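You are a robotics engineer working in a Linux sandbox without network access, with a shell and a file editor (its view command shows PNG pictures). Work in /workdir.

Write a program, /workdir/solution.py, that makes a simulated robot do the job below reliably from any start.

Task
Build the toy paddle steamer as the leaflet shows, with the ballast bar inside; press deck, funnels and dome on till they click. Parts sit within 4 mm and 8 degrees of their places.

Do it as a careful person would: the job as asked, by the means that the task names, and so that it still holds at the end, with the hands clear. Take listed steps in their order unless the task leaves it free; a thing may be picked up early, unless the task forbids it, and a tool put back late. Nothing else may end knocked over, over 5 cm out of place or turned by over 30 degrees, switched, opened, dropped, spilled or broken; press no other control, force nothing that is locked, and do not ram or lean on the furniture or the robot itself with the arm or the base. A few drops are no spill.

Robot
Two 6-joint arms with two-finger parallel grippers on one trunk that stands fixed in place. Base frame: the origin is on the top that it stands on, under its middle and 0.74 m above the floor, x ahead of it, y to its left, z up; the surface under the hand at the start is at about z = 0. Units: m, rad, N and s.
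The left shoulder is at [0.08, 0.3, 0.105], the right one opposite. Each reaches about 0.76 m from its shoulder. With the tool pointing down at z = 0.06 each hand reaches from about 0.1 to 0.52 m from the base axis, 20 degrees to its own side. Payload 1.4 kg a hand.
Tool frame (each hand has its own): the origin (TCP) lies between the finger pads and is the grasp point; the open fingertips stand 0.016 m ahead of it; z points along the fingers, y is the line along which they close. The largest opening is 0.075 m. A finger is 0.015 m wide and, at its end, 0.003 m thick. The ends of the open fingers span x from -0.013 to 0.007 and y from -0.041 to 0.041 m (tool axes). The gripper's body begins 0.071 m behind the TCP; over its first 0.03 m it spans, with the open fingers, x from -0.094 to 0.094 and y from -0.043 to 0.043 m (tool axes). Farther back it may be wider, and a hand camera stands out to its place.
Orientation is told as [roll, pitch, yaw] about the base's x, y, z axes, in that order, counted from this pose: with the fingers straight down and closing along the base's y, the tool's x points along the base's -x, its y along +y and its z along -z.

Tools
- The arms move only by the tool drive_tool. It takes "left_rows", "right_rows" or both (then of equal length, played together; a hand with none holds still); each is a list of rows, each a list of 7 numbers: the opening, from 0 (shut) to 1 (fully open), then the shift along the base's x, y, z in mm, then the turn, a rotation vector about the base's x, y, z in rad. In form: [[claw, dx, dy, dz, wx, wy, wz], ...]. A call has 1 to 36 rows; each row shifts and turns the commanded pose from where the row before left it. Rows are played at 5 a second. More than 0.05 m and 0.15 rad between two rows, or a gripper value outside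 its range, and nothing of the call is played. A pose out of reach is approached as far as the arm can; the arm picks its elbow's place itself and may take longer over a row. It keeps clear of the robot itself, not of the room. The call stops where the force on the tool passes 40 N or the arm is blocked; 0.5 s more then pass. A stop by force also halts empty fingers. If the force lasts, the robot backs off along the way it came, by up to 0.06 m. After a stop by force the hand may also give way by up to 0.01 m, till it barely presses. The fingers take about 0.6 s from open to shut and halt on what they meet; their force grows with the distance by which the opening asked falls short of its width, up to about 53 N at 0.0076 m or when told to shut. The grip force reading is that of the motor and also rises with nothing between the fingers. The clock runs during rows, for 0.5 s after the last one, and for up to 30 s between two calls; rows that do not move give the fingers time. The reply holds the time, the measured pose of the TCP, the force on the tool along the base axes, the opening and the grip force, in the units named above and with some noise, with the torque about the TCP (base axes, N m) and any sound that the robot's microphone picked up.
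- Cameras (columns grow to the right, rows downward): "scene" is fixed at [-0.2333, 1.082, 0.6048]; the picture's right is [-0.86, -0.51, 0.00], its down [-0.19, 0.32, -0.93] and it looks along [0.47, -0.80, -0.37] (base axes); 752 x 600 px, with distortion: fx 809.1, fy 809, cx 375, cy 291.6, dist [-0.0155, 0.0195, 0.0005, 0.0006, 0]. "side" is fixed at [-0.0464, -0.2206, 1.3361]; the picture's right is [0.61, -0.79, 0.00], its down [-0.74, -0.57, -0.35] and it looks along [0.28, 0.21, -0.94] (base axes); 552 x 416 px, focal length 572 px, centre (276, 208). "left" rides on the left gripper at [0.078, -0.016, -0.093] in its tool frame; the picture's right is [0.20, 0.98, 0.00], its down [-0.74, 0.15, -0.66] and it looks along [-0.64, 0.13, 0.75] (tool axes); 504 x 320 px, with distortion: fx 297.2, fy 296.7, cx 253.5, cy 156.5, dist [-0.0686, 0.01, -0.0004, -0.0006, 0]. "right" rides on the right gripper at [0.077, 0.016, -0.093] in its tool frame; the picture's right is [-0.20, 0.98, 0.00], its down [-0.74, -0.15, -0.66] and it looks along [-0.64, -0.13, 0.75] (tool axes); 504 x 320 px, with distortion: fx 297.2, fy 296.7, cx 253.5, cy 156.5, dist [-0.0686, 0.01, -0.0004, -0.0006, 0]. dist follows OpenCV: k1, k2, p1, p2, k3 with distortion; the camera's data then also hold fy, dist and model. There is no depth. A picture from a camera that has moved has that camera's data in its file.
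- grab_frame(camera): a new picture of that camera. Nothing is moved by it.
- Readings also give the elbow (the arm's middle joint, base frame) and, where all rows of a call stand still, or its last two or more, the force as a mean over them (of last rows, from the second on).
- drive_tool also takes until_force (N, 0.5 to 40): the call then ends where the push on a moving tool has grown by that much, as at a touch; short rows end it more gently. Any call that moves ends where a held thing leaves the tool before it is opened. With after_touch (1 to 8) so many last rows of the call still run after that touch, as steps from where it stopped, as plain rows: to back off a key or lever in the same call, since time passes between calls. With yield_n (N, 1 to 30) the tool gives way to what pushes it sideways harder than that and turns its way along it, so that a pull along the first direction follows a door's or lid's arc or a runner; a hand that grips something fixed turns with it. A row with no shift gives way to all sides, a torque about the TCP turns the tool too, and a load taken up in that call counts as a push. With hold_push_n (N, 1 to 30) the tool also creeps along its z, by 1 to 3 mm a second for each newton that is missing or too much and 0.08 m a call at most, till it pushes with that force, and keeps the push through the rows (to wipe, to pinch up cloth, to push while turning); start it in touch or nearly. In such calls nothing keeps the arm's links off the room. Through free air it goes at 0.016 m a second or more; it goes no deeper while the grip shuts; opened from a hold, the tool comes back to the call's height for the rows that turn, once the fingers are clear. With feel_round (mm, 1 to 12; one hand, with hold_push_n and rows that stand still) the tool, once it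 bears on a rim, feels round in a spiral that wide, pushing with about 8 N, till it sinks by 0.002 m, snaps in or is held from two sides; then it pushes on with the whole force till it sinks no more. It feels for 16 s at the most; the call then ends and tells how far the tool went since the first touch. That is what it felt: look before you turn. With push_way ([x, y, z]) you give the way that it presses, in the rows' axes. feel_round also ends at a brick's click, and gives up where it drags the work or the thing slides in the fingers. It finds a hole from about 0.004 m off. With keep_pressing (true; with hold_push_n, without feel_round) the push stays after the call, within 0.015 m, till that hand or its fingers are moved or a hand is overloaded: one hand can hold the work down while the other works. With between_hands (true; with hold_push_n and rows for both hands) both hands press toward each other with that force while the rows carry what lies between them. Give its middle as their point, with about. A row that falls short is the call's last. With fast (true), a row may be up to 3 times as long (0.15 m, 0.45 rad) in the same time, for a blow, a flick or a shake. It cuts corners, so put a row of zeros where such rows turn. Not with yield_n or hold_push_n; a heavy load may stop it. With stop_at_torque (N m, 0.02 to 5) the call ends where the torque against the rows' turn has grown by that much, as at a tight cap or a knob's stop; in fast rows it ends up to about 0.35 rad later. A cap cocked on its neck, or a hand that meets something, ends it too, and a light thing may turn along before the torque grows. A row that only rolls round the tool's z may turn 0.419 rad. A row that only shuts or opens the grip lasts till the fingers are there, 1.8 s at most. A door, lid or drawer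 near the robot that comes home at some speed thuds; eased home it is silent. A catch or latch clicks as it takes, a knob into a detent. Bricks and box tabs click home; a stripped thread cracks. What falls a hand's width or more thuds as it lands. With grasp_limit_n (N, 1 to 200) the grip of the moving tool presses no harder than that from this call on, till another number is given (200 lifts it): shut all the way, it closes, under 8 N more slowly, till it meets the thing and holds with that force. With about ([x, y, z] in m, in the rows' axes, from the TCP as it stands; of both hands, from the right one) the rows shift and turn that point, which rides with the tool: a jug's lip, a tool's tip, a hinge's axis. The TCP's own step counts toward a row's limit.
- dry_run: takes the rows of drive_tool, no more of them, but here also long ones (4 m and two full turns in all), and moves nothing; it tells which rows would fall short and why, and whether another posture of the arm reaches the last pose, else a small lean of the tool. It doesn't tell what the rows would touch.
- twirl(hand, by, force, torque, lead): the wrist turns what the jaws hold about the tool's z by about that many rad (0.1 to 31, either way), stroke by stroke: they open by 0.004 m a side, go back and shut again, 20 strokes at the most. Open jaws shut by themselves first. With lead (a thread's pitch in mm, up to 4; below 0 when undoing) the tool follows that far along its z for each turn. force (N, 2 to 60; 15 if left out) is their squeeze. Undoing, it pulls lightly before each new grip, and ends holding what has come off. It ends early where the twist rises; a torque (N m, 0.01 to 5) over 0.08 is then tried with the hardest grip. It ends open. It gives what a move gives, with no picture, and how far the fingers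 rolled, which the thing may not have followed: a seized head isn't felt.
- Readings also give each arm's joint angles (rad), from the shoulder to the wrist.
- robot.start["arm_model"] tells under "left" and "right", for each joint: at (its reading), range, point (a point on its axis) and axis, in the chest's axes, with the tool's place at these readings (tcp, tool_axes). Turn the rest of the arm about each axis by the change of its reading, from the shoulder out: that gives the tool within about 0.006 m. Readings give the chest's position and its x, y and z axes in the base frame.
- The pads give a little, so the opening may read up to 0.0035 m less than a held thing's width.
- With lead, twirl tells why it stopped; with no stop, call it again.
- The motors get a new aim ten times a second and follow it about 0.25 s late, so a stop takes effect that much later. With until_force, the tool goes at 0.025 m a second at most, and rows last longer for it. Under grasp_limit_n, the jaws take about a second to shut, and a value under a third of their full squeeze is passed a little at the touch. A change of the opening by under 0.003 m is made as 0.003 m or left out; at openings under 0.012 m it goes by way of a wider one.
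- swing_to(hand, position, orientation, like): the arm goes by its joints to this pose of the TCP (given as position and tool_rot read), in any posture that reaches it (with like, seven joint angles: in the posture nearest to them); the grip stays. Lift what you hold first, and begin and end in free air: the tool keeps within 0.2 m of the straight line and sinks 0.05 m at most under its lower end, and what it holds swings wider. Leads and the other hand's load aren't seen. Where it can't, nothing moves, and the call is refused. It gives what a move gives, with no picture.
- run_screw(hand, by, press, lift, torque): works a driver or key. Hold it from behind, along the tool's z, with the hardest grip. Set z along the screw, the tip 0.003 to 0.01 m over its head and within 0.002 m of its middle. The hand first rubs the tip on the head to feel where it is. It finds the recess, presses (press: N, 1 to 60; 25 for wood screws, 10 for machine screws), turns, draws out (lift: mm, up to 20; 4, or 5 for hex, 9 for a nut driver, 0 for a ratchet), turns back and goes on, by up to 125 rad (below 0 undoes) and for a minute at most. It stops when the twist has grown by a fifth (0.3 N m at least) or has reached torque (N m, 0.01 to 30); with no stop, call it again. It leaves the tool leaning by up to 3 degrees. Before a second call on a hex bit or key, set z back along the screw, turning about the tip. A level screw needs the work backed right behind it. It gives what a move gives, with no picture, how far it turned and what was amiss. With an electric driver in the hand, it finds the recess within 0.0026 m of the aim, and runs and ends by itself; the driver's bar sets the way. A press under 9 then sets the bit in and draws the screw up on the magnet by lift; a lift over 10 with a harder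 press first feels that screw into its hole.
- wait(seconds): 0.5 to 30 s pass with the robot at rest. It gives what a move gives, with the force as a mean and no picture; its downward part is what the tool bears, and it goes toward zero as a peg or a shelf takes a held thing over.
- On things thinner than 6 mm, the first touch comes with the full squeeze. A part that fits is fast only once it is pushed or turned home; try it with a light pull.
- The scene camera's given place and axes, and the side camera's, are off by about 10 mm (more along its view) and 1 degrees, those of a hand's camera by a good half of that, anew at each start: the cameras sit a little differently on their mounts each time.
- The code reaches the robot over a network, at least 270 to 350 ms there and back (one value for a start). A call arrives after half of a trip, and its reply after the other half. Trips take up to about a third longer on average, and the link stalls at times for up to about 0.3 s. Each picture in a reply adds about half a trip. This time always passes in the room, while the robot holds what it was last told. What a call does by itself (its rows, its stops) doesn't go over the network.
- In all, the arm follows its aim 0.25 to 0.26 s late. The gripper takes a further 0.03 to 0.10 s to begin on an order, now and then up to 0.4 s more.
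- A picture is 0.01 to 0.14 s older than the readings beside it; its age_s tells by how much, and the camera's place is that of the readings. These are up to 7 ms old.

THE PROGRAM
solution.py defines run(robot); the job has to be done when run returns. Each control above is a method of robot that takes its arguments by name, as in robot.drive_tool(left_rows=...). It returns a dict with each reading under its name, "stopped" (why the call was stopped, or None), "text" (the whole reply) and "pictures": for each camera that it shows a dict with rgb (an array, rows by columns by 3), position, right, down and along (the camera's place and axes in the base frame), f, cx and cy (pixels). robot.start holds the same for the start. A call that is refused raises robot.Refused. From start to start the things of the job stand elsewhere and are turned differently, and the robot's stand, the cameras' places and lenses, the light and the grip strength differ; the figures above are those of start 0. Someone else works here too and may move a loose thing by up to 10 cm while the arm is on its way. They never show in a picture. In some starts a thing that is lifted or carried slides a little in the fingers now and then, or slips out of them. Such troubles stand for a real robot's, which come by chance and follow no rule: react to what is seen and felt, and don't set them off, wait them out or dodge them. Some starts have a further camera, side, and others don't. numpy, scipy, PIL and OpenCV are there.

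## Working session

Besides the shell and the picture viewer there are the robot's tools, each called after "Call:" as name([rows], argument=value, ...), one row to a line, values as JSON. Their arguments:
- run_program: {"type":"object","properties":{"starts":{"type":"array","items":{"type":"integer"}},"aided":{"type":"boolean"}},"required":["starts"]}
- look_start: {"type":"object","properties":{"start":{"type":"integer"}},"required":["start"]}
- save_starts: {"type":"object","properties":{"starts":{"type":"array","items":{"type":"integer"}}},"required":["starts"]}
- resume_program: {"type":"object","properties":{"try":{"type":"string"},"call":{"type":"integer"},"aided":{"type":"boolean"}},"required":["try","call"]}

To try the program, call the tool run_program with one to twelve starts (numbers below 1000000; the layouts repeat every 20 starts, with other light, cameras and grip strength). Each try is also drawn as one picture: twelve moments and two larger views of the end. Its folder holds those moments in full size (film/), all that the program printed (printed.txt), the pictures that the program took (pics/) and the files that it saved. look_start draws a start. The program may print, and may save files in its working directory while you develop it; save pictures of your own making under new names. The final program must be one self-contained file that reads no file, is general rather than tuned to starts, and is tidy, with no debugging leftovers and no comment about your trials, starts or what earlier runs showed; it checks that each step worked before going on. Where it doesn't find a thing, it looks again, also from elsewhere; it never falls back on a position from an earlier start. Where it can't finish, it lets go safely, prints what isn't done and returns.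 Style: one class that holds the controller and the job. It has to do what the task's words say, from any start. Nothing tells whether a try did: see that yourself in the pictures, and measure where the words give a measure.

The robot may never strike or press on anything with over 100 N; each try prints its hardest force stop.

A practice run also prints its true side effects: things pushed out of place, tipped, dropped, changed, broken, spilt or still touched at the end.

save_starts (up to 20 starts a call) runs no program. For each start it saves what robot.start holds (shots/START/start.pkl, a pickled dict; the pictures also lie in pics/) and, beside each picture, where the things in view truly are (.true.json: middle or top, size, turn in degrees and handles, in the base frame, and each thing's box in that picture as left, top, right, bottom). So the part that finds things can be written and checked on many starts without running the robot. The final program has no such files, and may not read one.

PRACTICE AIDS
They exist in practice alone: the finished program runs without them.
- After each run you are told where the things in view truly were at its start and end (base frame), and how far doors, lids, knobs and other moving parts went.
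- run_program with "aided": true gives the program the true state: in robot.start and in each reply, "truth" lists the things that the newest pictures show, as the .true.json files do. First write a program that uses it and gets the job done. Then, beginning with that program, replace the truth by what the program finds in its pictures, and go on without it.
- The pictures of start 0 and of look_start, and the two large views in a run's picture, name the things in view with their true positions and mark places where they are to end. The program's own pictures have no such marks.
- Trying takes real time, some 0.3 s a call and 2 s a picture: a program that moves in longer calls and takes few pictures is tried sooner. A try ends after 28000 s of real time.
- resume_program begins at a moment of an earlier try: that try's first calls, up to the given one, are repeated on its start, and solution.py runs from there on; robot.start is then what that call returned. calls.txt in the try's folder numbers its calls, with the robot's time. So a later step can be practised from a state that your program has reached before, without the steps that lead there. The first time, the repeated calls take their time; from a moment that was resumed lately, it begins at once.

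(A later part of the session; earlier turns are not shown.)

```bash
cd /workdir/src; cat a_geo.py; cat b_parts.py
```

```text
"""Builds the toy paddle steamer with two arms and their hand cameras.

Every part is known by a small solid model.  The models are matched to the pictures of the
hand cameras, and one Kalman filter holds both the poses of the parts and the errors of the
arms' readings.  For each part a planner picks the hand and the grasp, with a stop on the work
board if the part has to be turned over or round.  The part is lined up over its place by sight,
lowered into it, pressed if it has to click, and looked at again before the next one is taken.
"""
from contextlib import suppress
from functools import lru_cache
from itertools import product
from types import SimpleNamespace as Record

import cv2
import numpy as np
from scipy.linalg import block_diag
from scipy.spatial import ConvexHull, cKDTree
from scipy.spatial.transform import Rotation

X, Y, Z = 0, 1, 2
MM = 0.001
HALF, QUARTER = np.pi, np.pi / 2
DOWN = np.array([0, 0, -1.0])


# ---------------------------------------------------------------------------------------------
# Rigid motions: 4 x 4 matrices, singly or in stacks
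# ---------------------------------------------------------------------------------------------

def norm(v):
    return np.linalg.norm(v, axis=-1)


def unit(v):
    return v / (norm(v)[..., None] + 1e-12)


def turn(axis, angle):
    angle = np.asarray(angle, float)
    pose = np.zeros(angle.shape + (4, 4)) + np.eye(4)
    i, j = (axis + 1) % 3, (axis + 2) % 3
    pose[..., i, i] = pose[..., j, j] = np.cos(angle)
    pose[..., j, i] = np.sin(angle)
    pose[..., i, j] = -np.sin(angle)
    return pose


def shift(offset):
    offset = np.asarray(offset, float)
    pose = np.zeros(offset.shape[:-1] + (4, 4)) + np.eye(4)
    pose[..., :3, 3] = offset
    return pose


def lifted(pose, height):
    return shift(np.multiply.outer(height, [0, 0, 1])) @ pose


def inverse(pose):
    return np.linalg.inv(pose)


def apply(pose, points):
    return points @ np.swapaxes(pose[..., :3, :3], -1, -2) + pose[..., None, :3, 3]


def point_of(pose, point):
    return pose[..., :3, :3] @ point + pose[..., :3, 3]


def motion(vector):
    """The pose for a shift and a rotation vector, given as six numbers."""
    vector = np.array(vector, float)
    pose = shift(vector[..., :3])
    pose[..., :3, :3] = Rotation.from_rotvec(vector[..., 3:]).as_matrix()
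    return pose


def vector_of(pose):
    """The six numbers of a pose; undoes motion."""
    turned = Rotation.from_matrix(pose[..., :3, :3]).as_rotvec()
    return np.concatenate([pose[..., :3, 3], turned], axis=-1)


def swing(start, end):
    """The smallest rotation that takes one direction to another."""
    axis = np.cross(start, end)
    angle = np.arctan2(norm(axis), np.dot(start, end))
    if norm(axis) < 1e-9:
        axis = np.cross(start, np.eye(3)[np.argmin(np.abs(start))])
    return motion(np.r_[0, 0, 0, unit(axis) * angle])


def spread(frame, deviations):
    """The covariance of a pose whose six deviations are given in a frame fixed to it."""
    axes = frame[:3, :3]
    carry = np.block([[axes, np.cross(frame[:3, 3], axes.T).T], [np.zeros((3, 3)), axes]])
    return carry @ np.diag(np.square(deviations)) @ carry.T


# ---------------------------------------------------------------------------------------------
# The arms
# ---------------------------------------------------------------------------------------------

SIDES = {"left": 1, "right": -1}
JOINT_LOW = np.array([-2.583, -1.535, 0.035, -1.535, 0.035, -2.059])
JOINT_HIGH = np.array([3.019, 2.059, 3.054, 1.535, 3.106, 2.059])
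STIFFNESS = np.array([80, 80, 80, 10, 10, 10.0])          # N m / rad
FRICTION = np.array([8, 20, 15, 13, 15, 14]) * 0.001      # rad by which a joint trails its command
PARKED = np.array([-0.6, -0.2, 1.5, 1.35, 1.57, 0.0])
LOOKOUTS = np.array([[-0.13, -0.13, 1.63, 1.48, 2.2, -1.85], [0.92, -0.34, 1.89, 1.43, 2.42, -1.81],
                     [0.14, -0.42, 1.94, 1.15, 0.84, 1.73], [-0.39, -0.37, 1.84, 1.3, 0.93, 1.95],
                     [-0.66, -0.09, 1.57, 1.39, 0.93, 1.77]])
FULL_OPENING = 0.075
FINGERS_DOWN = turn(Y, HALF)
PAD = np.array([-0.5, 0, 7.5]) * MM                       # the middle of the pads in the tool frame
TIP = np.array([-0.5, 0, 14.3]) * MM


def forward(side, q):
    """The pose of the tool for joint angles."""
    q = np.moveaxis(q, -1, 0)
    return (shift([0.06, 0.3 * side, 0.105]) @ turn(Z, -side * q[0]) @ shift([0.02, 0, 0])
            @ turn(Y, q[1]) @ shift([0, 0, 0.264]) @ turn(Y, q[2]) @ shift([-0.06, 0, 0.245])
            @ turn(Y, q[3]) @ shift([0, 0, 0.0748]) @ turn(X, -side * (q[4] - QUARTER))
            @ turn(Z, -side * q[5]) @ shift([0.044, 0, 0.1655]))


def backward(side, tool):
    """The joint angles for a pose of the tool; the elbow is left straight where it is too far."""
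    wrist = point_of(tool, [-0.044, 0, -0.1655]) - [0.06, 0.3 * side, 0.105]
    heading = np.arctan2(wrist[..., 1], wrist[..., 0])
    hand = turn(Z, -heading) @ tool
    pitch = np.arctan2(hand[..., 0, 2], hand[..., 2, 2]) % (2 * np.pi)
    lean = -np.arcsin(np.clip(hand[..., 1, 2], -1, 1))
    roll = np.arctan2(hand[..., 1, 0], hand[..., 1, 1])
    out = norm(wrist[..., :2]) - 0.02 - 0.0748 * np.sin(pitch)
    up = wrist[..., 2] - 0.0748 * np.cos(pitch)
    upper, fore = 0.264, np.hypot(0.245, 0.06)
    bend = np.arccos(np.clip((out**2 + up**2 - upper**2 - fore**2) / (2 * upper * fore), -1, 1))
    shoulder = np.arctan2(out, up) - np.arctan2(fore * np.sin(bend), upper + fore * np.cos(bend))
    elbow = bend + np.arctan2(0.06, 0.245)
    return np.stack([-side * heading, shoulder, elbow, pitch - shoulder - elbow,
                     QUARTER - side * lean, -side * roll], axis=-1)


def joint_room(q):
    """How far the tightest joint is from the end of the range that is put to use."""
    low = np.maximum(JOINT_LOW, [-1.7, -1.0, 0.45, -1.0, 0.5, -9])
    high = np.minimum(JOINT_HIGH, [1.35, 1.7, 2.9, 9, 2.64, 9])
    return np.minimum(q - low, high - q).min(axis=-1)


def tool_jacobian(side, q):
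    """How the tool centre point moves with each joint (3 x 6)."""
    moved = forward(side, q + 1e-5 * np.eye(6))[:, :3, 3]
    return (moved - forward(side, q)[:3, 3]).T / 1e-5


def posture(side, tool):
    """Joint angles for a pose; where the wrist cannot turn so far, the position comes first."""
    q = backward(side, tool)
    for _ in range(6):
        q = q.clip(JOINT_LOW + 0.025, JOINT_HIGH - 0.025)
        miss = tool[:3, 3] - forward(side, q)[:3, 3]
        if norm(miss) < 0.00005:
            break
        slopes = tool_jacobian(side, q)[:, :3]
        q[:3] += np.linalg.solve(slopes.T @ slopes + 0.0005 * np.eye(3), slopes.T @ miss)
    return q.clip(JOINT_LOW, JOINT_HIGH)


def dipped(side, q, depth):
    """The posture in which the shoulder alone has lowered the tool by that much."""
    return q + np.eye(6)[1] * depth / -tool_jacobian(side, q)[2, 1]


def apart(side, one, other, points, scale):
    """How far, at most, points that ride with the tool are apart in two postures."""
    return norm((apply(forward(side, one), points) - apply(forward(side, other), points)) / scale).max(axis=-1)


def steps_between(poses):
    """The shifts and turns, in the base axes, that lead from each pose to the next."""
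    steps = vector_of(poses[1:] @ inverse(poses[:-1]))
    steps[:, :3] = np.diff(poses[:, :3, 3], axis=0)
    return steps


def straight(start, end, stride):
    """Poses along a straight line, at most `stride` apart and closer together near its end."""
    whole = steps_between(np.array([start, end]))[0]
    length = max(norm(whole[:3]), 0.2 * norm(whole[3:]), 1e-6)
    left = [0.0]
    while left[-1] < length:
        left.append(left[-1] + min(stride, 0.0015 + left[-1]))
    poses = motion(np.outer(1 - np.array(left[-2::-1]) / left[-1], whole))
    return shift(start[:3, 3]) @ poses @ shift(-start[:3, 3]) @ start


def read_tool(reply, hand):
    pose = shift(reply[hand + "_position"])
    pose[:3, :3] = Rotation.from_euler("xyz", reply[hand + "_tool_rot"]).as_matrix()
    return pose @ FINGERS_DOWN


def read_camera(picture):
    pose = shift(picture["position"])
    axes = np.c_[picture["right"], picture["down"], picture["along"]]
    pose[:3, :3] = Rotation.from_matrix(axes).as_matrix()
    return pose


@lru_cache(maxsize=64)
def hand_balls(opening):
    """Balls that cover the hand, in the tool frame: centres and radii, with a safety margin."""
    balls = []
    for z, thickness, margin, count in [(12.2, 2.7, 0, 4), (8.5, 3.4, 0, 4), (4, 4.2, 0, 5),
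                                        (-2, 5.3, 0, 5), (-9, 6.6, 0.5, 5), (-18, 9.4, 1, 5),
                                        (-30, 14.4, 1.5, 5), (-45, 20.6, 2, 4), (-62, 27, 2, 4)]:
        radius = thickness / 2
        rear = -6.8 - 0.89 * (13.5 - z)
        for x in np.linspace(rear + radius, 5.9 - radius, count):
            y = opening / 2 / MM + radius + margin
            balls += [(x, side * y, z, radius + margin) for side in (1, -1)]
    balls += [(x, y, -88, 24) for x in (-76, -44, -12) for y in (-25, 0, 25)]
    balls += [(-44, 0, -125, 42), (-44, 0, -195, 65), (78, 0, -100, 36), (35, 0, -115, 20)]
    balls = np.array(balls) * MM
    return balls[:, :3], balls[:, 3]


# ---------------------------------------------------------------------------------------------
# Solid models: unions of convex pieces, measured in mm
# ---------------------------------------------------------------------------------------------

# A piece that is painted BULK takes up room and hides other things, but its edges are not used.
# STEEL is grey where it faces up; its sides mirror whatever is near.
(NOTHING, RED, YELLOW, BLUE, GREEN, ORANGE, WHITE, BLACK, WOOD, GREY, STEEL, HOLE, FINGER,
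 BULK) = range(14)


def box(xs, ys, zs):
    """Corners of a box; a single number stands for the span from minus to plus that much."""
    xs, ys, zs = [(-span, span) if np.isscalar(span) else span for span in (xs, ys, zs)]
    return np.array([(x, y, z) for x in xs for y in ys for z in zs], float)


def lathe(profile, x=0.0, sides=32):
    """Corners of a body of revolution about an upright axis, from (radius, height) pairs."""
    angle = (np.arange(sides) + 0.5) * 2 * np.pi / sides
    ring = np.c_[np.cos(angle), np.sin(angle), 0 * angle] * 2 / (1 + np.cos(np.pi / sides))
    return np.vstack([ring * radius + [x, 0, z] for radius, z in profile])


def rod(radius, bottom, top, x=0.0):
    return lathe([(radius, bottom), (radius, top)], x)


def peg(radius, bottom, top, x=0.0):
    return lathe([(radius, bottom), (radius, top - 1.5), (radius - 1.5, top)], x)


def piece(paint, corners):
    """A convex piece: its planes, its edges with the normals beside them, and surface points."""
    corners = np.asarray(corners, float) * MM
    hull = ConvexHull(corners)
    normals = hull.equations[:, :3]
    edges = np.array([(*np.delete(hull.simplices[i], k), i, j)
                      for i, beside in enumerate(hull.neighbors) for k, j in enumerate(beside)
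                      if i < j and normals[i] @ normals[j] < 0.99999])
    points = []
    for a, b, c in corners[hull.simplices]:
        steps = [np.linspace(0, 1, min(int(norm(far - a) / 0.002) + 2, 100)) for far in (b, c)]
        s, t = [grid.reshape(-1, 1) for grid in np.meshgrid(*steps)]
        points.append((a + s * (b - a) + t * (c - a))[(s + t)[:, 0] <= 1.001])
    centre = (corners.min(axis=0) + corners.max(axis=0)) / 2
    return Record(paint=paint, corners=corners, planes=np.unique(hull.equations.round(6), axis=0),
                  ends=corners[edges[:, :2]], beside=normals[edges[:, 2:]], centre=centre,
                  radius=norm(corners - centre).max(), points=np.vstack(points))


def thinned(points, spacing):
    return points[np.unique(np.round(points / spacing), axis=0, return_index=True)[1]]


def solid(*painted):
    pieces = [piece(paint, corners) for paint, corners in painted]
    drawn = [p for p in pieces if p.paint != BULK]
    corners = np.vstack([p.corners for p in pieces])
    centre = (corners.min(axis=0) + corners.max(axis=0)) / 2
    beside = np.vstack([p.beside for p in drawn])
    return Record(pieces=pieces, corners=corners[ConvexHull(corners).vertices], centre=centre,
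                  radius=norm(corners - centre).max(), ends=np.vstack([p.ends for p in drawn]),
                  beside=beside, sharp=(beside[:, 0] * beside[:, 1]).sum(axis=1) < 0.6,
                  centres=np.array([p.centre for p in pieces]),
                  radii=np.array([p.radius for p in pieces]), sketches={},
                  points=thinned(np.vstack([corners] + [p.points for p in pieces]), 0.002))


def hull_solid():
    bow = [(x, side * y, z) for x, y in [(86.7, 37.2), (110, 33.4), (135, 19.2), (149.4, 0.05)]
           for side in (1, -1) for z in (0.3, 37)]
    painted = [(RED, box((-93.8, 86.7), 37.2, (0.3, 5.8))), (RED, bow),
               (RED, box((-93.8, -86.8), 37.2, (0.3, 37))),
               (RED, rod(8.7, 37, 55.7, 118)), (HOLE, rod(4.2, 37, 55.75, 118))]
    for side in (1, -1):
        fork = (side * 28.7, side * 36.9)
        painted += [(RED, box((-93.8, 86.7), (side * 29.9, side * 37.2), (0.3, 37))),
                    (BULK, box(86.8, (side * 26.8, side * 29.9), (23, 27))),
                    (WHITE, box((-92, 86), (side * 36, side * 37.9), (25.2, 31))),
                    (RED, box((-138.7, -93.8), fork, (16.5, 29.5))),
                    (RED, box((-138.7, -128.6), fork, (29.5, 42.7))),
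                    (RED, box((-119.6, -109.4), fork, (29.5, 42.7))),
                    (RED, box((side * 30.8, side * 33.7), 13.7, (5.8, 12.4))),
                    (RED, box((14, 30.8), (side * 10.8, side * 13.7), (5.8, 12.4))),
                    (RED, box((-30.8, -14), (side * 10.8, side * 13.7), (5.8, 12.4)))]
    return solid(*painted)


def ring_solid(paint, radius, thickness):
    angle = np.arange(16) * np.pi / 8
    section = np.c_[radius + thickness * np.cos(angle), 0 * angle, thickness * np.sin(angle)]
    sections = apply(turn(Z, np.arange(26) * np.pi / 12), section)
    ring = solid(*[(paint, np.vstack(sections[i:i + 3])) for i in range(24)])
    once = np.unique(ring.ends.mean(axis=1).round(6), axis=0, return_index=True)[1]
    smooth = once[~ring.sharp[once]]
    ring.ends, ring.beside, ring.sharp = ring.ends[smooth], ring.beside[smooth], ring.sharp[smooth]
    return ring


def trunk_solid():
    """The robot's trunk and the feet of its arms."""
    foot = lathe([(58, 0), (70, 100), (70, 400)], 60)
    return solid((BLACK, box(45, 45, (0, 400))), *[(BLACK, foot + [0, y, 0]) for y in (-300, 300)])


@lru_cache(maxsize=8)
def finger_solid(opening):
    """Both fingers as the hand camera sees them, in the tool frame."""
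    levels = np.array([
        [(5.9, -0.2, 13.7), (5.9, 2.6, 13.7), (-6.8, -0.4, 12.4), (-6.8, 2.6, 12.4)],
        [(5.9, 0.6, -12.7), (5.9, 7.2, -12.7), (-29.4, 0.9, -12.7), (-29.4, 5.8, -12.7)],
        [(5.9, 2.6, -45.9), (5.9, 21.1, -45.9), (-59.4, 2.7, -45.9), (-59.4, 15, -45.9)],
        [(5.9, 3.2, -55.2), (5.9, 24.8, -55.2), (-67.9, 3.2, -55.2), (-67.9, 24.8, -55.2)],
    ]) + [0, opening / 2 / MM, 0]
    return solid((BULK, box((-94, 5), 46, (-100, -55))),
                 *[(FINGER, np.vstack(span) * [1, side, 1])
                   for side in (1, -1) for span in (levels[:2], levels[1:])])
```

```bash
cd /workdir/src; cat c_kit.py
```

```text
# ---------------------------------------------------------------------------------------------
# The kit: what each part looks like, how it may lie, where it is gripped and where it belongs
# ---------------------------------------------------------------------------------------------

UPRIGHT, UPSIDE_DOWN = np.eye(4), turn(X, HALF)
ON_SIDE, ON_OTHER_SIDE = turn(X, QUARTER), turn(X, -QUARTER)
ROUND = turn(Z, np.arange(24) * np.pi / 12)
ROUND_EITHER_WAY = np.vstack([ROUND, ROUND @ UPSIDE_DOWN])
BOARD_TOP = 0.009
BOARD_HALF = np.array([0.15, 0.36])


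def grip(centre, width, closing=UPRIGHT, short=0.0, cost=0.0):
    """The jaws close along the y axis of `closing`, with the pads `short` mm before `centre`."""
    return Record(frame=shift(np.multiply(centre, MM)) @ closing, width=width * MM,
                  short=short * MM, cost=cost)


def item(name, shape, rests=(UPRIGHT,), usual=1, twins=(UPRIGHT,), grips=(), carrier=None,
         seat=(0, 0, 0), depth=0.0, leans=(0, 0), clicks=False, stand=None):
    """One thing of the job.

    rests: the ways it can lie, of which the first `usual` are looked for first
    twins: the turns that leave it looking the same
    carrier, seat, depth: the part that takes it, its place there, and how far it sinks into it
    leans: for a tight fit with no chamfer, how far it is tilted along and across the boat to enter
    stand: the holder in which it is handed out
    """
    return Record(name=name, shape=shape, rests=np.array(rests), usual=usual, twins=np.array(twins),
                  grips=grips, carrier=carrier, seat=shift(np.multiply(seat, MM)), depth=depth * MM,
                  leans=np.array(leans), clicks=clicks, stand=stand, grasps=None)


def grasps_of(part):
    """All the ways to hold a part: poses of the tool in its frame, with widths and costs."""
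    own = cKDTree(part.shape.points)
    ways = (turn(Y, np.arange(36) * HALF / 18)[:, None] @ turn(Z, [0, HALF])).reshape(-1, 4, 4)
    found = []
    for hold in part.grips:
        centres, radii = hand_balls(hold.width + 0.002)
        for short, cost in [(0, 0), (0.0025, 0.15), (0.005, 0.8)]:
            tools = hold.frame @ ways @ shift(-PAD - [0, 0, hold.short + short])
            free = (own.query(apply(tools, centres))[0] > radii).all(axis=1)
            found += [(tool, hold.width, hold.cost + cost) for tool in tools[free]]
    tools, widths, costs = map(np.array, zip(*found))
    return Record(tools=tools, widths=widths, costs=costs)


def backed_off(part, tool):
    """A grasp drawn back along the fingers till their tips are well clear of the part."""
    return tool @ shift([0, 0, apply(inverse(tool), part.shape.corners)[:, 2].min() - TIP[2] - 0.015])


def way_in(part, signs):
    """Poses in its carrier's frame that lead a part into the mouth of its place.

    A leaning part starts with its low corner well inside the mouth.  First along the boat and
    then across it, it slides till that corner meets the wall, and is set straight against it.
    """
    mouth = lifted(part.seat, part.depth)
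    corners = apply(mouth, part.shape.corners)
    foot = corners[corners[:, 2] < corners[:, 2].min() + MM]
    toward = np.r_[signs * (part.leans > 0), 0]
    pivot = foot[np.argmax(foot @ toward)]

    def posed(slides, leaning):
        along, across = signs * part.leans * leaning
        return (shift(pivot + toward * [*slides, 0] * MM) @ turn(Y, along) @ turn(X, -across)
                @ shift(-pivot) @ mouth)

    return np.array([posed((-2.5, -2.5), (1, 1)), posed((4, -2.5), (1, 1)), posed((4, -2.5), (0, 1)),
                     posed((1, 4), (0, 1)), posed((0, 4), (0, 0)), mouth])


def leaflet_steps():
    """The loose parts in the order in which the leaflet puts them on."""
    along_x, along_z = turn(Z, QUARTER), ON_SIDE
    any_face = [UPRIGHT, UPSIDE_DOWN, ON_SIDE, ON_OTHER_SIDE]

    ballast = item(
        "ballast bar", solid((STEEL, box(29.8, 9.8, 7.8))), [UPRIGHT, ON_SIDE], 2,
        twins=[UPRIGHT] + [turn(axis, HALF) for axis in (X, Y, Z)],
        grips=[grip((0, 0, 0), 20, short=1), grip((0, 0, 0), 60, along_x, cost=0.5),
               grip((0, 0, 0), 16, along_z)],
        carrier="hull", seat=(0, 0, 13.8), depth=6.6, leans=(0.08, 0.17))

    wheel = item(
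        "paddle wheel",
        solid((YELLOW, rod(24, 23, 26)), (YELLOW, rod(24, -26, -23)), (YELLOW, rod(4, -39.7, 39.7)),
              (BULK, rod(21, -23, 23))),
        [ON_SIDE, turn(X, 0.6)], twins=ROUND_EITHER_WAY,
        grips=[grip((0, 0, 0), 52, along_z, short=17), grip((0, 0, 24), 48, cost=1)],
        carrier="hull", seat=(-124.1, 0, 33.5), depth=13.2,
        stand=solid(*[(WOOD, box(15, (side * 28.5, side * 37), (0, 31))) for side in (1, -1)]))
    wheel.seat = wheel.seat @ ON_SIDE

    deck = item(
        "deck",
        solid((WOOD, box(86, 29, (0, 11))), (BLACK, peg(5.7, 11, 31.2, -69.2)),
              (WHITE, peg(3.9, 11, 60.7, -34)), (WHITE, peg(3.9, 11, 60.7, 6)),
              (WHITE, peg(3.9, 11, 23.3, 74.2))), any_face,
        grips=[grip((6, 0, 40), 7.8, closing) for closing in ROUND[:12:2]]
        + [grip((0, 0, 5.5), 58, short=2.5, cost=1)],
        carrier="hull", seat=(0, 0, 27), depth=10, leans=(0.03, 0.07), clicks=True)

    lifebuoy = item(
        "lifebuoy", ring_solid(ORANGE, 11.6, 5.1), twins=ROUND_EITHER_WAY,
        grips=[grip((0, 0, 0), 33.4, short=0.7)], carrier="deck", seat=(-69.2, 0, 16.1), depth=18)

    barrel = item(
        "barrel",
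        solid((GREEN, rod(10, 0, 26)), (BLACK, rod(10.2, 5.3, 7.1)), (BLACK, rod(10.2, 18.8, 20.6)),
              (HOLE, rod(4.4, -0.05, 5))), [UPRIGHT, ON_SIDE, UPSIDE_DOWN], 2, ROUND,
        grips=[grip((0, 0, 14), 20.4), grip((0, 0, 20), 20.4, cost=0.3)],
        carrier="deck", seat=(74.2, 0, 11), depth=12.5)

    cabin = item(
        "cabin",
        solid((WHITE, box(52, 23, (0, 27.8))), *[(HOLE, rod(4.3, -0.05, 27.85, x)) for x in (-39, 1)],
              *[(BLACK, box((x - 6.4, x + 6.4), 23.2, (7.8, 19.6))) for x in range(-38, 39, 19)]),
        [UPRIGHT, ON_SIDE, ON_OTHER_SIDE],
        grips=[grip((0, 0, 14), 46), grip((0, 0, 14), 28, along_z)]
        + [grip((x, 0, 14), 46, cost=0.7) for x in (-25, 25)],
        carrier="deck", seat=(5, 0, 11), depth=50)

    roof = item(
        "roof",
        solid((BLUE, box(55, 26, (0, 9))), *[(HOLE, rod(4.25, -0.05, 9.05, x)) for x in (-39, 1)],
              (BLUE, np.vstack([box((29.1, 42.9), 6.9, (9, 19.3)), box((30.6, 41.4), 5.4, (20.8,))]))),
        any_face[:2],
        grips=[grip((0, 0, 4.5), 52)] + [grip((x, 0, 4.5), 52, cost=0.7) for x in (-25, 25)],
        carrier="deck", seat=(5, 0, 39), depth=22, stand=solid((WOOD, box(48, 18, (0, 9.5)))))

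    funnel = solid((BLACK, rod(10.9, 0, 43.8)), (YELLOW, rod(11.05, 26.8, 36)),
                   (HOLE, rod(4.2, -0.05, 5)))
    funnels = [item(name, funnel, [ON_SIDE, UPRIGHT, UPSIDE_DOWN], 1, ROUND,
                    grips=[grip((0, 0, 24), 22), grip((0, 0, 33), 22, cost=0.2)],
                    carrier="deck", seat=(x, 0, 48), depth=13, clicks=True)
               for name, x in [("rear funnel", -34), ("front funnel", 6)]]

    wheelhouse = item(
        "wheelhouse",
        solid((WHITE, box(15.9, 15.9, (0, 29.8))), (WHITE, peg(3.9, 29.8, 37.8)),
              (BLACK, box(11, 16.1, (17.3, 26.1))), (BLACK, box(16.1, 11, (17.3, 26.1))),
              (HOLE, box(7.5, 7.5, (-0.05, 5)))), [UPRIGHT, ON_SIDE, UPSIDE_DOWN], twins=ROUND[::6],
        grips=[grip((0, 0, 16), 32)], carrier="roof", seat=(36, 0, 9), depth=12)

    dome = item(
        "dome",
        solid((RED, lathe([(18.9, 0), (18.9, 8.2), (13.5, 13), (7, 16.1), (1, 18.3)])),
              (HOLE, rod(4.3, -0.05, 5))), any_face[:2], twins=ROUND,
        grips=[grip((0, 0, 5), 38, short=0.8)],
        carrier="wheelhouse", seat=(0, 0, 30), depth=8, clicks=True)

    mast = item(
        "mast",
        solid((BLUE, rod(3.7, 0, 52.6)), (BLUE, rod(7.7, 52.6, 65.6)),
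              (YELLOW, lathe([(6, 65.6), (6, 75.1), (3, 79.8)]))),
        [UPRIGHT, turn(X, QUARTER - 0.075)], twins=ROUND,
        grips=[grip((0, 0, 59), 15.4)], carrier="hull", seat=(118, 0, 37.7), depth=18, leans=(0.2, 0),
        stand=solid((WOOD, rod(10, 0, 15.4))))

    return [ballast, wheel, deck, lifebuoy, barrel, cabin, roof, *funnels, wheelhouse, dome, mast]
```

```bash
cd /workdir/src; cat e_filter.py f_find.py
```

```text
# ---------------------------------------------------------------------------------------------
# The controller and the job
# ---------------------------------------------------------------------------------------------

# Standard deviations in m and rad, for the six numbers of a pose or for the six joints.
JOINT_OFFSET = np.array([15, 15, 20, 70, 30, 40]) * 0.001
JOINT_PLAY = np.array([3, 1.5, 1.5, 3, 3, 3]) * 0.001
BACKLASH = np.array([2.2, 0.8, 0.5, 1, 0.7, 0.5]) * 0.001
FOOT_OFFSET = np.array([40, 15, 15, 10, 18, 1]) * 0.001
CAMERA_OFFSET = np.array([3.5, 3.5, 10, 9, 9, 9]) * 0.001
MODEL_ERROR = np.array([0.15, 0.15, 0.15, 1.5, 1.5, 1.5]) * 0.001
FINGER_ERROR = np.array([0.25, 0.15, 0.25, 6, 6, 6]) * 0.001
VIEW_ERROR = np.array([2.5, 2.5, 1.5, 6, 6, 6]) * 0.001
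LYING_FLAT = np.array([4, 4, 0.2, 3, 3, 120]) * 0.001
LYING_ANYHOW = np.array([4, 4, 4, 220, 220, 120]) * 0.001
NUDGED = np.array([7, 7, 0.1, 1, 1, 100]) * 0.001
FIRST_VIEW_ERROR = np.array([12, 12, 15, 60, 60, 10]) * 0.001
IN_HAND = np.array([0.8, 0.3, 0.8, 12, 25, 12]) * 0.001
SLID = np.array([4, 0.1, 4, 20, 200, 20]) * 0.001
RELEASED = np.array([1.5, 1.5, 2, 40, 40, 40]) * 0.001

GRIP_FORCE = 30         # N
JAW_PLAY = 0.01         # by how much the open fingers are wider than the part
STOP_COST = 4.0         # what the planner charges for putting a part down on the way
IN_SIGHT = 0.52         # share of its outline that has to be found for a thing to count as seen


class SteamerBuilder:
    """Keeps track of the arms and the parts, moves the arms and builds the steamer."""

    def __init__(self, robot):
        self.robot = robot
        self.state, self.covariance = np.zeros(0), np.zeros((0, 0))
        self.arms = [self.new_arm(hand) for hand in SIDES]
        self.board = item("work board", solid((GREY, box(*BOARD_HALF / MM, (0, BOARD_TOP / MM)))))
        self.hull = item("hull", hull_solid())
        self.parts = leaflet_steps()
        self.things = [self.hull, *self.parts, self.board]
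        named = {thing.name: thing for thing in self.things}
        for thing in self.things:
            thing.carrier = named.get(thing.carrier)
            thing.slot, thing.parent, thing.local = self.new_slot(np.zeros((6, 6))), None, None
        self.fixtures, self.keep_out = [], thinned(trunk_solid().points, 0.008)
        self.read(robot.start)
        for arm in self.arms:       # an arm's errors turn its tool, but hardly shift it
            slopes = self.between(None, arm)[1][:3]
            shared = self.covariance @ slopes.T
            self.covariance -= shared @ np.linalg.solve(slopes @ shared + 0.004**2 * np.eye(3), shared.T)

    # -----------------------------------------------------------------------------------------
    # What is known: a tree of frames, each with six numbers in one Kalman filter
    # -----------------------------------------------------------------------------------------

    def new_slot(self, covariance):
        self.state = np.r_[self.state, np.zeros(6)]
        self.covariance = block_diag(self.covariance, covariance)
        return slice(len(self.state) - 6, len(self.state))

    def new_arm(self, hand):
        def frame(parent, local, covariance):
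            return Record(parent=parent, local=local, slot=self.new_slot(covariance))

        side, tool = SIDES[hand], read_tool(self.robot.start, hand)
        arm = frame(None, np.eye(4), spread(shift([0.06, 0.3 * side, 0.105]), FOOT_OFFSET))
        arm.hand, arm.side, arm.command, arm.claw = hand, side, backward(side, tool), 1.0
        arm.offset, arm.play, arm.backlash = [self.new_slot(np.diag(deviations**2))
                                              for deviations in (JOINT_OFFSET, JOINT_PLAY, BACKLASH)]
        mount = inverse(tool) @ read_camera(self.robot.start["pictures"][hand])
        arm.camera = frame(arm, mount, np.diag(CAMERA_OFFSET**2))
        arm.fingers = frame(arm, np.eye(4), np.diag(FINGER_ERROR**2))
        arm.looked_from, arm.grey = arm.command, np.ones(3)
        arm.lag, arm.in_step, arm.load = np.array([FRICTION, FRICTION]), True, None
        return arm

    def read(self, reply):
        for arm in self.arms:
            arm.q = backward(arm.side, read_tool(reply, arm.hand))
            arm.opening, arm.force = reply[arm.hand + "_width"], np.array(reply[arm.hand + "_force"])
        self.heard = str(reply.get("heard", ""))

    def joint_errors(self, arm, state):
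        """How far the joints truly are from their readings."""
        pulled = np.clip((arm.command - arm.q) / FRICTION, -1, 1)
        return (state[..., arm.offset] + state[..., arm.play]
                - pulled * (BACKLASH + state[..., arm.backlash]))

    def pose_of(self, frame, state=None):
        """The true pose of a thing, a camera or an arm's tool, as well as it is known."""
        if frame is None:
            return np.eye(4)
        state = self.state if state is None else state
        pose = self.pose_of(frame.parent, state) @ frame.local @ motion(state[..., frame.slot])
        if hasattr(frame, "hand"):
            pose = pose @ forward(frame.side, frame.q + self.joint_errors(frame, state))
        return pose

    def relative(self, one, other, state=None):
        return inverse(self.pose_of(one, state)) @ self.pose_of(other, state)

    def between(self, one, other):
        """The pose of one frame in another, and how it changes with the filter's state."""
        count = len(self.state)
        states = self.state + 1e-5 * np.eye(count + 1, count, -1)
        poses = self.relative(one, other, states)
        return poses[0], vector_of(inverse(poses[0]) @ poses[1:]).T / 1e-5

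    def put(self, thing, parent, pose, deviations, axes=None):
        """Starts afresh with a thing: it is at about this pose, and goes with that parent."""
        thing.parent, thing.local = parent, inverse(self.pose_of(parent)) @ pose
        self.state[thing.slot] = self.covariance[thing.slot] = self.covariance[:, thing.slot] = 0
        self.unsettle(thing, deviations, axes)

    def unsettle(self, thing, deviations, axes=None):
        """Allows for a thing having moved by about so much."""
        self.covariance[thing.slot, thing.slot] += leeway(thing, self.pose_of(thing), deviations, axes)

    def known(self):
        return [thing for thing in self.things if thing.local is not None]

    def scene(self, view, without=None):
        """The solids in a view with their poses in the camera's frame."""
        to_camera = inverse(view.camera)
        solids = [(thing.shape, to_camera @ self.pose_of(thing))
                  for thing in self.known() if thing is not without and thing is not self.board]
        solids += [(shape, to_camera @ self.pose_of(self.board) @ pose) for shape, pose in self.fixtures]
        return solids if without is view.arm.fingers else solids + [view.fingers]

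    def track(self, view, thing, moved=None, axes=None):
        """Matches a thing in the newest view and learns from it; tells whether it is there.

        Gives None if too little of it can be seen.  If it is not where it should be, it is
        looked for as far off as `moved` allows.
        """
        camera = view.arm.camera
        expected, slopes = self.between(camera, thing)
        others, noise = self.scene(view, thing), np.diag(MODEL_ERROR**2)
        doubt = slopes @ self.covariance @ slopes.T + noise
        fit = match(view, thing.shape, expected, doubt, others)
        if fit is None:
            return None
        if moved is not None and merit(fit) < 0.7:
            wider = doubt + leeway(thing, self.pose_of(thing), moved, axes)
            other = match(view, thing.shape, expected, wider, others)
            if other and merit(other) > max(merit(fit) + 0.1, IN_SIGHT):
                self.unsettle(thing, moved, axes)
                fit = other
        thing.fit = fit
        if merit(fit) < IN_SIGHT:
            return False
        before = self.state.copy()
        for _ in range(2):
            expected, slopes = self.between(camera, thing)
            shared = self.covariance @ slopes.T
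            doubt = slopes @ shared + noise
            change = vector_of(inverse(expected) @ fit.pose) + slopes @ (self.state - before)
            self.state = before + shared @ np.linalg.solve(doubt, change)
        self.covariance -= learned(shared, doubt, fit)
        view.camera = self.pose_of(camera)
        return True

    def new_view(self, arm, picture):
        """Makes a picture ready for matching; the joints' play has changed on the way here."""
        kept = 0.95 * np.exp(-norm(arm.q - arm.looked_from) / 0.6)
        arm.looked_from = arm.q
        self.state[arm.play] *= kept
        self.covariance[arm.play] *= kept
        self.covariance[:, arm.play] *= kept
        sway = backward(arm.side, shift(0.12 * self.state[arm.slot][:3]) @ forward(arm.side, arm.q)) - arm.q
        self.covariance[arm.play, arm.play] += (1 - kept**2) * (np.diag(JOINT_PLAY**2) + np.outer(sway, sway))
        arm.fingers.shape = finger_solid(round(arm.opening, 4))
        view = prepare(picture, arm.grey)
        view.arm, view.camera = arm, self.pose_of(arm.camera)
        view.error = VIEW_ERROR * max(view.camera[2, 3], 0.15) / 0.25
        view.fingers = arm.fingers.shape, inverse(view.camera) @ self.pose_of(arm)
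        return view

    # -----------------------------------------------------------------------------------------
    # Finding things
    # -----------------------------------------------------------------------------------------

    def on_board(self, points):
        """How far points are inside the work board's rim; below zero they are beside it."""
        if self.board.local is None:
            return np.ones(points.shape[:-1])
        board = self.pose_of(self.board)
        return (BOARD_HALF - np.abs((points - board[:3, 3]) @ board[:3, :2])).min(axis=-1)

    def way_to_lie(self, thing, pose, eye):
        """For a guess made at the board's height: flat on it, flat on the table, or aslant."""
        rim = self.on_board(apply(pose, thing.shape.corners))
        if not thing.stand and rim.min() > 0.004:
            return pose, LYING_FLAT
        if not thing.stand and rim.max() < -0.01:
            ray = point_of(pose, thing.shape.centre) - eye
            return shift(-ray / ray[2] * BOARD_TOP) @ pose, LYING_FLAT
        return pose, LYING_ANYHOW

    def weigh(self, thing, pose, deviations, views):
        """Follows a guess through several views and adds up what speaks for it."""
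        covariance = leeway(thing, pose, deviations)
        length = found = 0
        for view in views:
            expected = inverse(view.camera) @ pose
            doubt = covariance + leeway(thing, pose, view.error)
            fit = match(view, thing.shape, expected, doubt, self.scene(view, thing))
            if fit:
                length, found = length + fit.length, found + fit.length * merit(fit)
            if found <= 0.8 * IN_SIGHT * length:
                break
            if fit and merit(fit) > IN_SIGHT:
                change = vector_of(inverse(expected) @ fit.pose)
                pose = pose @ motion(covariance @ np.linalg.solve(doubt, change))
                covariance = covariance - learned(covariance, doubt, fit)
        return Record(pose=pose, deviations=deviations, share=found / (length + 4),
                      evidence=found - IN_SIGHT * length)

    def recognise(self, thing, views, rests, allowed, tries=8):
        """The poses at which the views may show a thing, the likeliest first."""
        tried = []
        for view in views:
            free = free_pixels(view, self.scene(view, thing))
            tried += [(*guess, view) for guess in guesses(view, thing, rests, free, allowed)]
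        tried.sort(key=lambda guess: -guess[0])
        taken, results = [], []
        for score, pose, view in tried:
            if len(taken) == tries or score < max(0.2, 0.7 * tried[0][0]):
                break
            if all(gap(thing, pose, other) > 0.5 * thing.shape.radius for other in taken):
                taken.append(pose)
                in_turn = [view] + [other for other in views if other is not view]
                way = self.way_to_lie(thing, pose, view.camera[:3, 3])
                results.append(self.weigh(thing, *way, in_turn))
        return sorted(results, key=lambda result: -result.evidence)

    def mosaic(self, views, points, measure):
        """The mean of a map of the views at points in space; zero where none shows them."""
        total, count = np.zeros((2, *points.shape[:-1]))
        for view in views:
            cells = cells_of(view, project(view, apply(inverse(view.camera), points)))
            shown = free_pixels(view, self.scene(view)).take(cells)
            total, count = total + shown * measure(view).take(cells), count + shown
        return total / np.maximum(count, 1)

    def find_furniture(self, views):
        """Finds the grey work board, and the leaflet that leans back from its far edge."""
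        cell = 0.004
        floor = np.moveaxis(np.mgrid[0.1:0.7:cell, -0.7:0.7:cell, BOARD_TOP:1][..., 0], 0, -1)
        grey = self.mosaic(views, floor, lambda view: (view.paints[WOOD] < 0.4) - 0.5)
        votes = cv2.blur(grey, tuple((2 * BOARD_HALF[::-1] / cell).astype(int)),
                         borderType=cv2.BORDER_CONSTANT)
        board = shift(floor.reshape(-1, 3)[votes.argmax()] * [1, 1, 0])
        self.put(self.board, None, board, np.array([5, 5, 0.1, 0.3, 0.3, 15]) * 0.001)

        leaning = shift([BOARD_HALF[0] + 0.003, 0, 0]) @ turn(Y, 0.47)
        sheet = np.moveaxis(np.mgrid[0:1, -0.6:0.6:cell, 0.03:0.15:cell][:, 0], 0, -1)
        printed = self.mosaic(views, apply(board @ leaning, sheet), lambda view: cv2.dilate(
            np.float32(view.edges.max(axis=0) > 0.8), np.ones((15, 15))) - 0.55)
        votes = np.convolve(printed.mean(axis=1), np.ones(int(0.42 / cell)), "same")
        self.leaflet = shift([0, sheet[votes.argmax(), 0, 1], 0]) @ leaning
        self.fixtures.append((solid((WHITE, box((0, 4), 215, (0, 305)))), self.leaflet))

    def within_reach(self, places):
        """Tells of places on the table whether they are in front of the robot and the leaflet."""
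        free = (np.abs(places[:, 0] - 0.36) < 0.28) & (np.abs(places[:, 1]) < 0.6)
        if self.board.local is not None:
            foot = (self.pose_of(self.board) @ self.leaflet)[:3, 3]
            free &= (places[:, 0] < foot[0]) | (np.abs(places[:, 1] - foot[1]) > 0.21)
        return free

    def fence_off(self):
        """Keeps the hands off the ends of the table beyond the kit, where other things lie."""
        points = np.vstack([apply(self.pose_of(thing), thing.shape.corners) for thing in self.known()])
        right, left = points[:, 1].min() / MM - 65, points[:, 1].max() / MM + 65
        fences = solid((BLACK, box((0, 650), (left, left + 100), (0, 110))),
                       (BLACK, box((0, 650), (right - 100, right), (0, 110))))
        self.keep_out = thinned(np.vstack([trunk_solid().points, fences.points]), 0.008)

    # -----------------------------------------------------------------------------------------
    # Looking
    # -----------------------------------------------------------------------------------------

    def centre_of(self, thing):
        return point_of(self.pose_of(thing), thing.shape.centre)

    def aboard(self, thing):
        return thing is self.hull or (thing.local is not None and thing.parent is thing.carrier is not None)

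    def look(self, arm, skip=None):
        """Takes a picture with a hand's camera and matches the load, the boat and what lies near."""
        picture = self.robot.grab_frame(camera=arm.hand)["pictures"][arm.hand]
        arm.q = backward(arm.side, read_camera(picture) @ inverse(arm.camera.local))
        view, tool = self.new_view(arm, picture), self.pose_of(arm)
        for thing in self.things:
            thing.seen = None
        if arm.load:
            self.put(arm.load, arm, tool @ arm.hold, IN_HAND, tool)
            arm.load.seen = self.track(view, arm.load, SLID, tool)
            if gap(arm.load, arm.hold, self.relative(arm, arm.load)) > 0.003:
                arm.hold = self.relative(arm, arm.load)
        for thing in self.known():
            near = norm(self.centre_of(thing) - tool[:3, 3]) < 0.13 + thing.shape.radius
            loose = thing.parent is None and thing is not self.board
            if thing is not skip and (self.aboard(thing) or loose and near):
                thing.seen = self.track(view, thing, NUDGED if loose else None)
        return view

    def survey(self):
        """Looks over the whole table with both hand cameras."""
        views = []
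        for arm in self.arms:
            for q in LOOKOUTS:
                self.travel(arm, q, 0.002)
                views.append(self.look(arm))
            self.travel(arm, PARKED)
        return views

    def viewpoint(self, thing, arms, earlier):
        """The arm and posture for a clear view of a thing, from another side than earlier views."""
        target, radius = self.centre_of(thing), thing.shape.radius
        surroundings = self.surroundings()
        outward, lean, roll = np.mgrid[-0.4:1:0.2, -0.3:0.4:0.3, -1.9:2:0.38].reshape(3, -1)
        options = []
        for arm in arms:
            heading = np.arctan2(target[1] - 0.3 * arm.side, target[0] - 0.06)
            aim = point_of(arm.camera.local, (0.16 + radius) * unit(np.array([0, -0.15, 1])))
            tools = (shift(target) @ turn(Z, heading) @ turn(Y, -outward) @ turn(X, lean)
                     @ turn(Z, roll) @ FINGERS_DOWN @ shift(-aim))
            q = self.readings_for(arm, tools)
            sight = unit(point_of(tools, arm.camera.local[:3, 3]) - target)
            line = target + sight[:, None] * (radius + np.linspace(0.012, 0.15, 15))[:, None]
            cost = (3 * np.abs(np.arcsin(sight[:, 2]) - 0.9) + 0.15 * norm(q - arm.q)
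                    + 100 * np.maximum(0.05 - joint_room(q), 0)
                    + 20 * ramp(self.clearance(arm, tools, surroundings), 0.025, 0.005)
                    + 2 * ramp(surroundings.query(line, eps=0.1)[0].min(axis=1), 0.012, 0.002))
            for view in earlier:
                cost += 4 * ramp(sight @ unit(view.camera[:3, 3] - target), 0.6, 1)
            options.append((cost.min(), arm, self.posture_for(arm, tools[cost.argmin()])))
        return min(options, key=lambda option: option[0])[1:]

    def view_from_side(self, thing, arms, views, skip=None):
        """Adds a close view of a thing, from a new side, to the views."""
        arm, q = self.viewpoint(thing, arms, views)
        self.travel(arm, q, FULL_OPENING)
        views.append(self.look(arm, skip))

    def examine(self, part, pose):
        """Has a close look at where a part seems to be; tells whether it is there."""
        self.put(part, None, pose, LYING_ANYHOW)
        centre = self.centre_of(part)
        views = []
        self.view_from_side(part, self.arms, views, skip=part)
        self.view_from_side(part, [views[0].arm], views, skip=part)
        results = self.recognise(part, views, part.rests, lambda places: norm((places - centre)[:, :2]) < 0.03)
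        results.append(self.weigh(part, pose, LYING_ANYHOW, views))
        best = max(results, key=lambda result: result.evidence * (1.1 if result.deviations is LYING_FLAT else 1))
        self.put(part, None, best.pose, best.deviations)
        if best.share > IN_SIGHT and self.track(views[-1], part):
            return True
        part.local = None
        return False

    def locate(self, part):
        """Makes sure of where a part lies; searches the table if it is not where it was."""
        if part.local is not None and self.examine(part, self.pose_of(part)):
            return
        guessed = self.recognise(part, self.survey(), part.rests, self.within_reach)
        if not any(self.examine(part, guess.pose) for guess in guessed[:4]):
            raise RuntimeError(f"the {part.name} is nowhere to be seen")

    def get_bearings(self):
        """Finds the hull, which both arms take their bearings from, and then all other things."""
        for arm in self.arms:
            self.track(self.new_view(arm, self.robot.start["pictures"][arm.hand]), arm.fingers)
        for arm in self.arms:
            arm.claw = 0.002 / FULL_OPENING
            self.follow(arm, [PARKED])
        views = []
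        for arm in self.arms:
            self.follow(arm, [LOOKOUTS[2]])
            arm.grey = colour_cast(self.robot.grab_frame(camera=arm.hand)["pictures"][arm.hand])
            for q in LOOKOUTS[[2, 1]]:
                self.follow(arm, [q])
                views.append(self.look(arm))
                views[-1].error = FIRST_VIEW_ERROR
            self.follow(arm, [PARKED])
        pose = self.recognise(self.hull, views, self.hull.rests, self.within_reach)[0].pose
        pose = shift([*pose[:2, 3], BOARD_TOP]) @ turn(Z, np.arctan2(pose[1, 0], pose[0, 0]))
        self.put(self.hull, None, pose, LYING_FLAT * [5, 5, 0.5, 0.1, 0.1, 1])
        for arm in self.arms:
            self.travel(arm, LOOKOUTS[2])
            views = [self.look(arm)]
            for _ in range(2):
                self.view_from_side(self.hull, [arm], views)
        views = self.survey()
        self.find_furniture(views)
        for part in sorted(self.parts, key=lambda part: part.shape.pieces[0].paint):
            for guess in self.recognise(part, views, part.rests[:part.usual], self.within_reach)[:1]:
                self.put(part, None, guess.pose, guess.deviations)
        self.fence_off()
```

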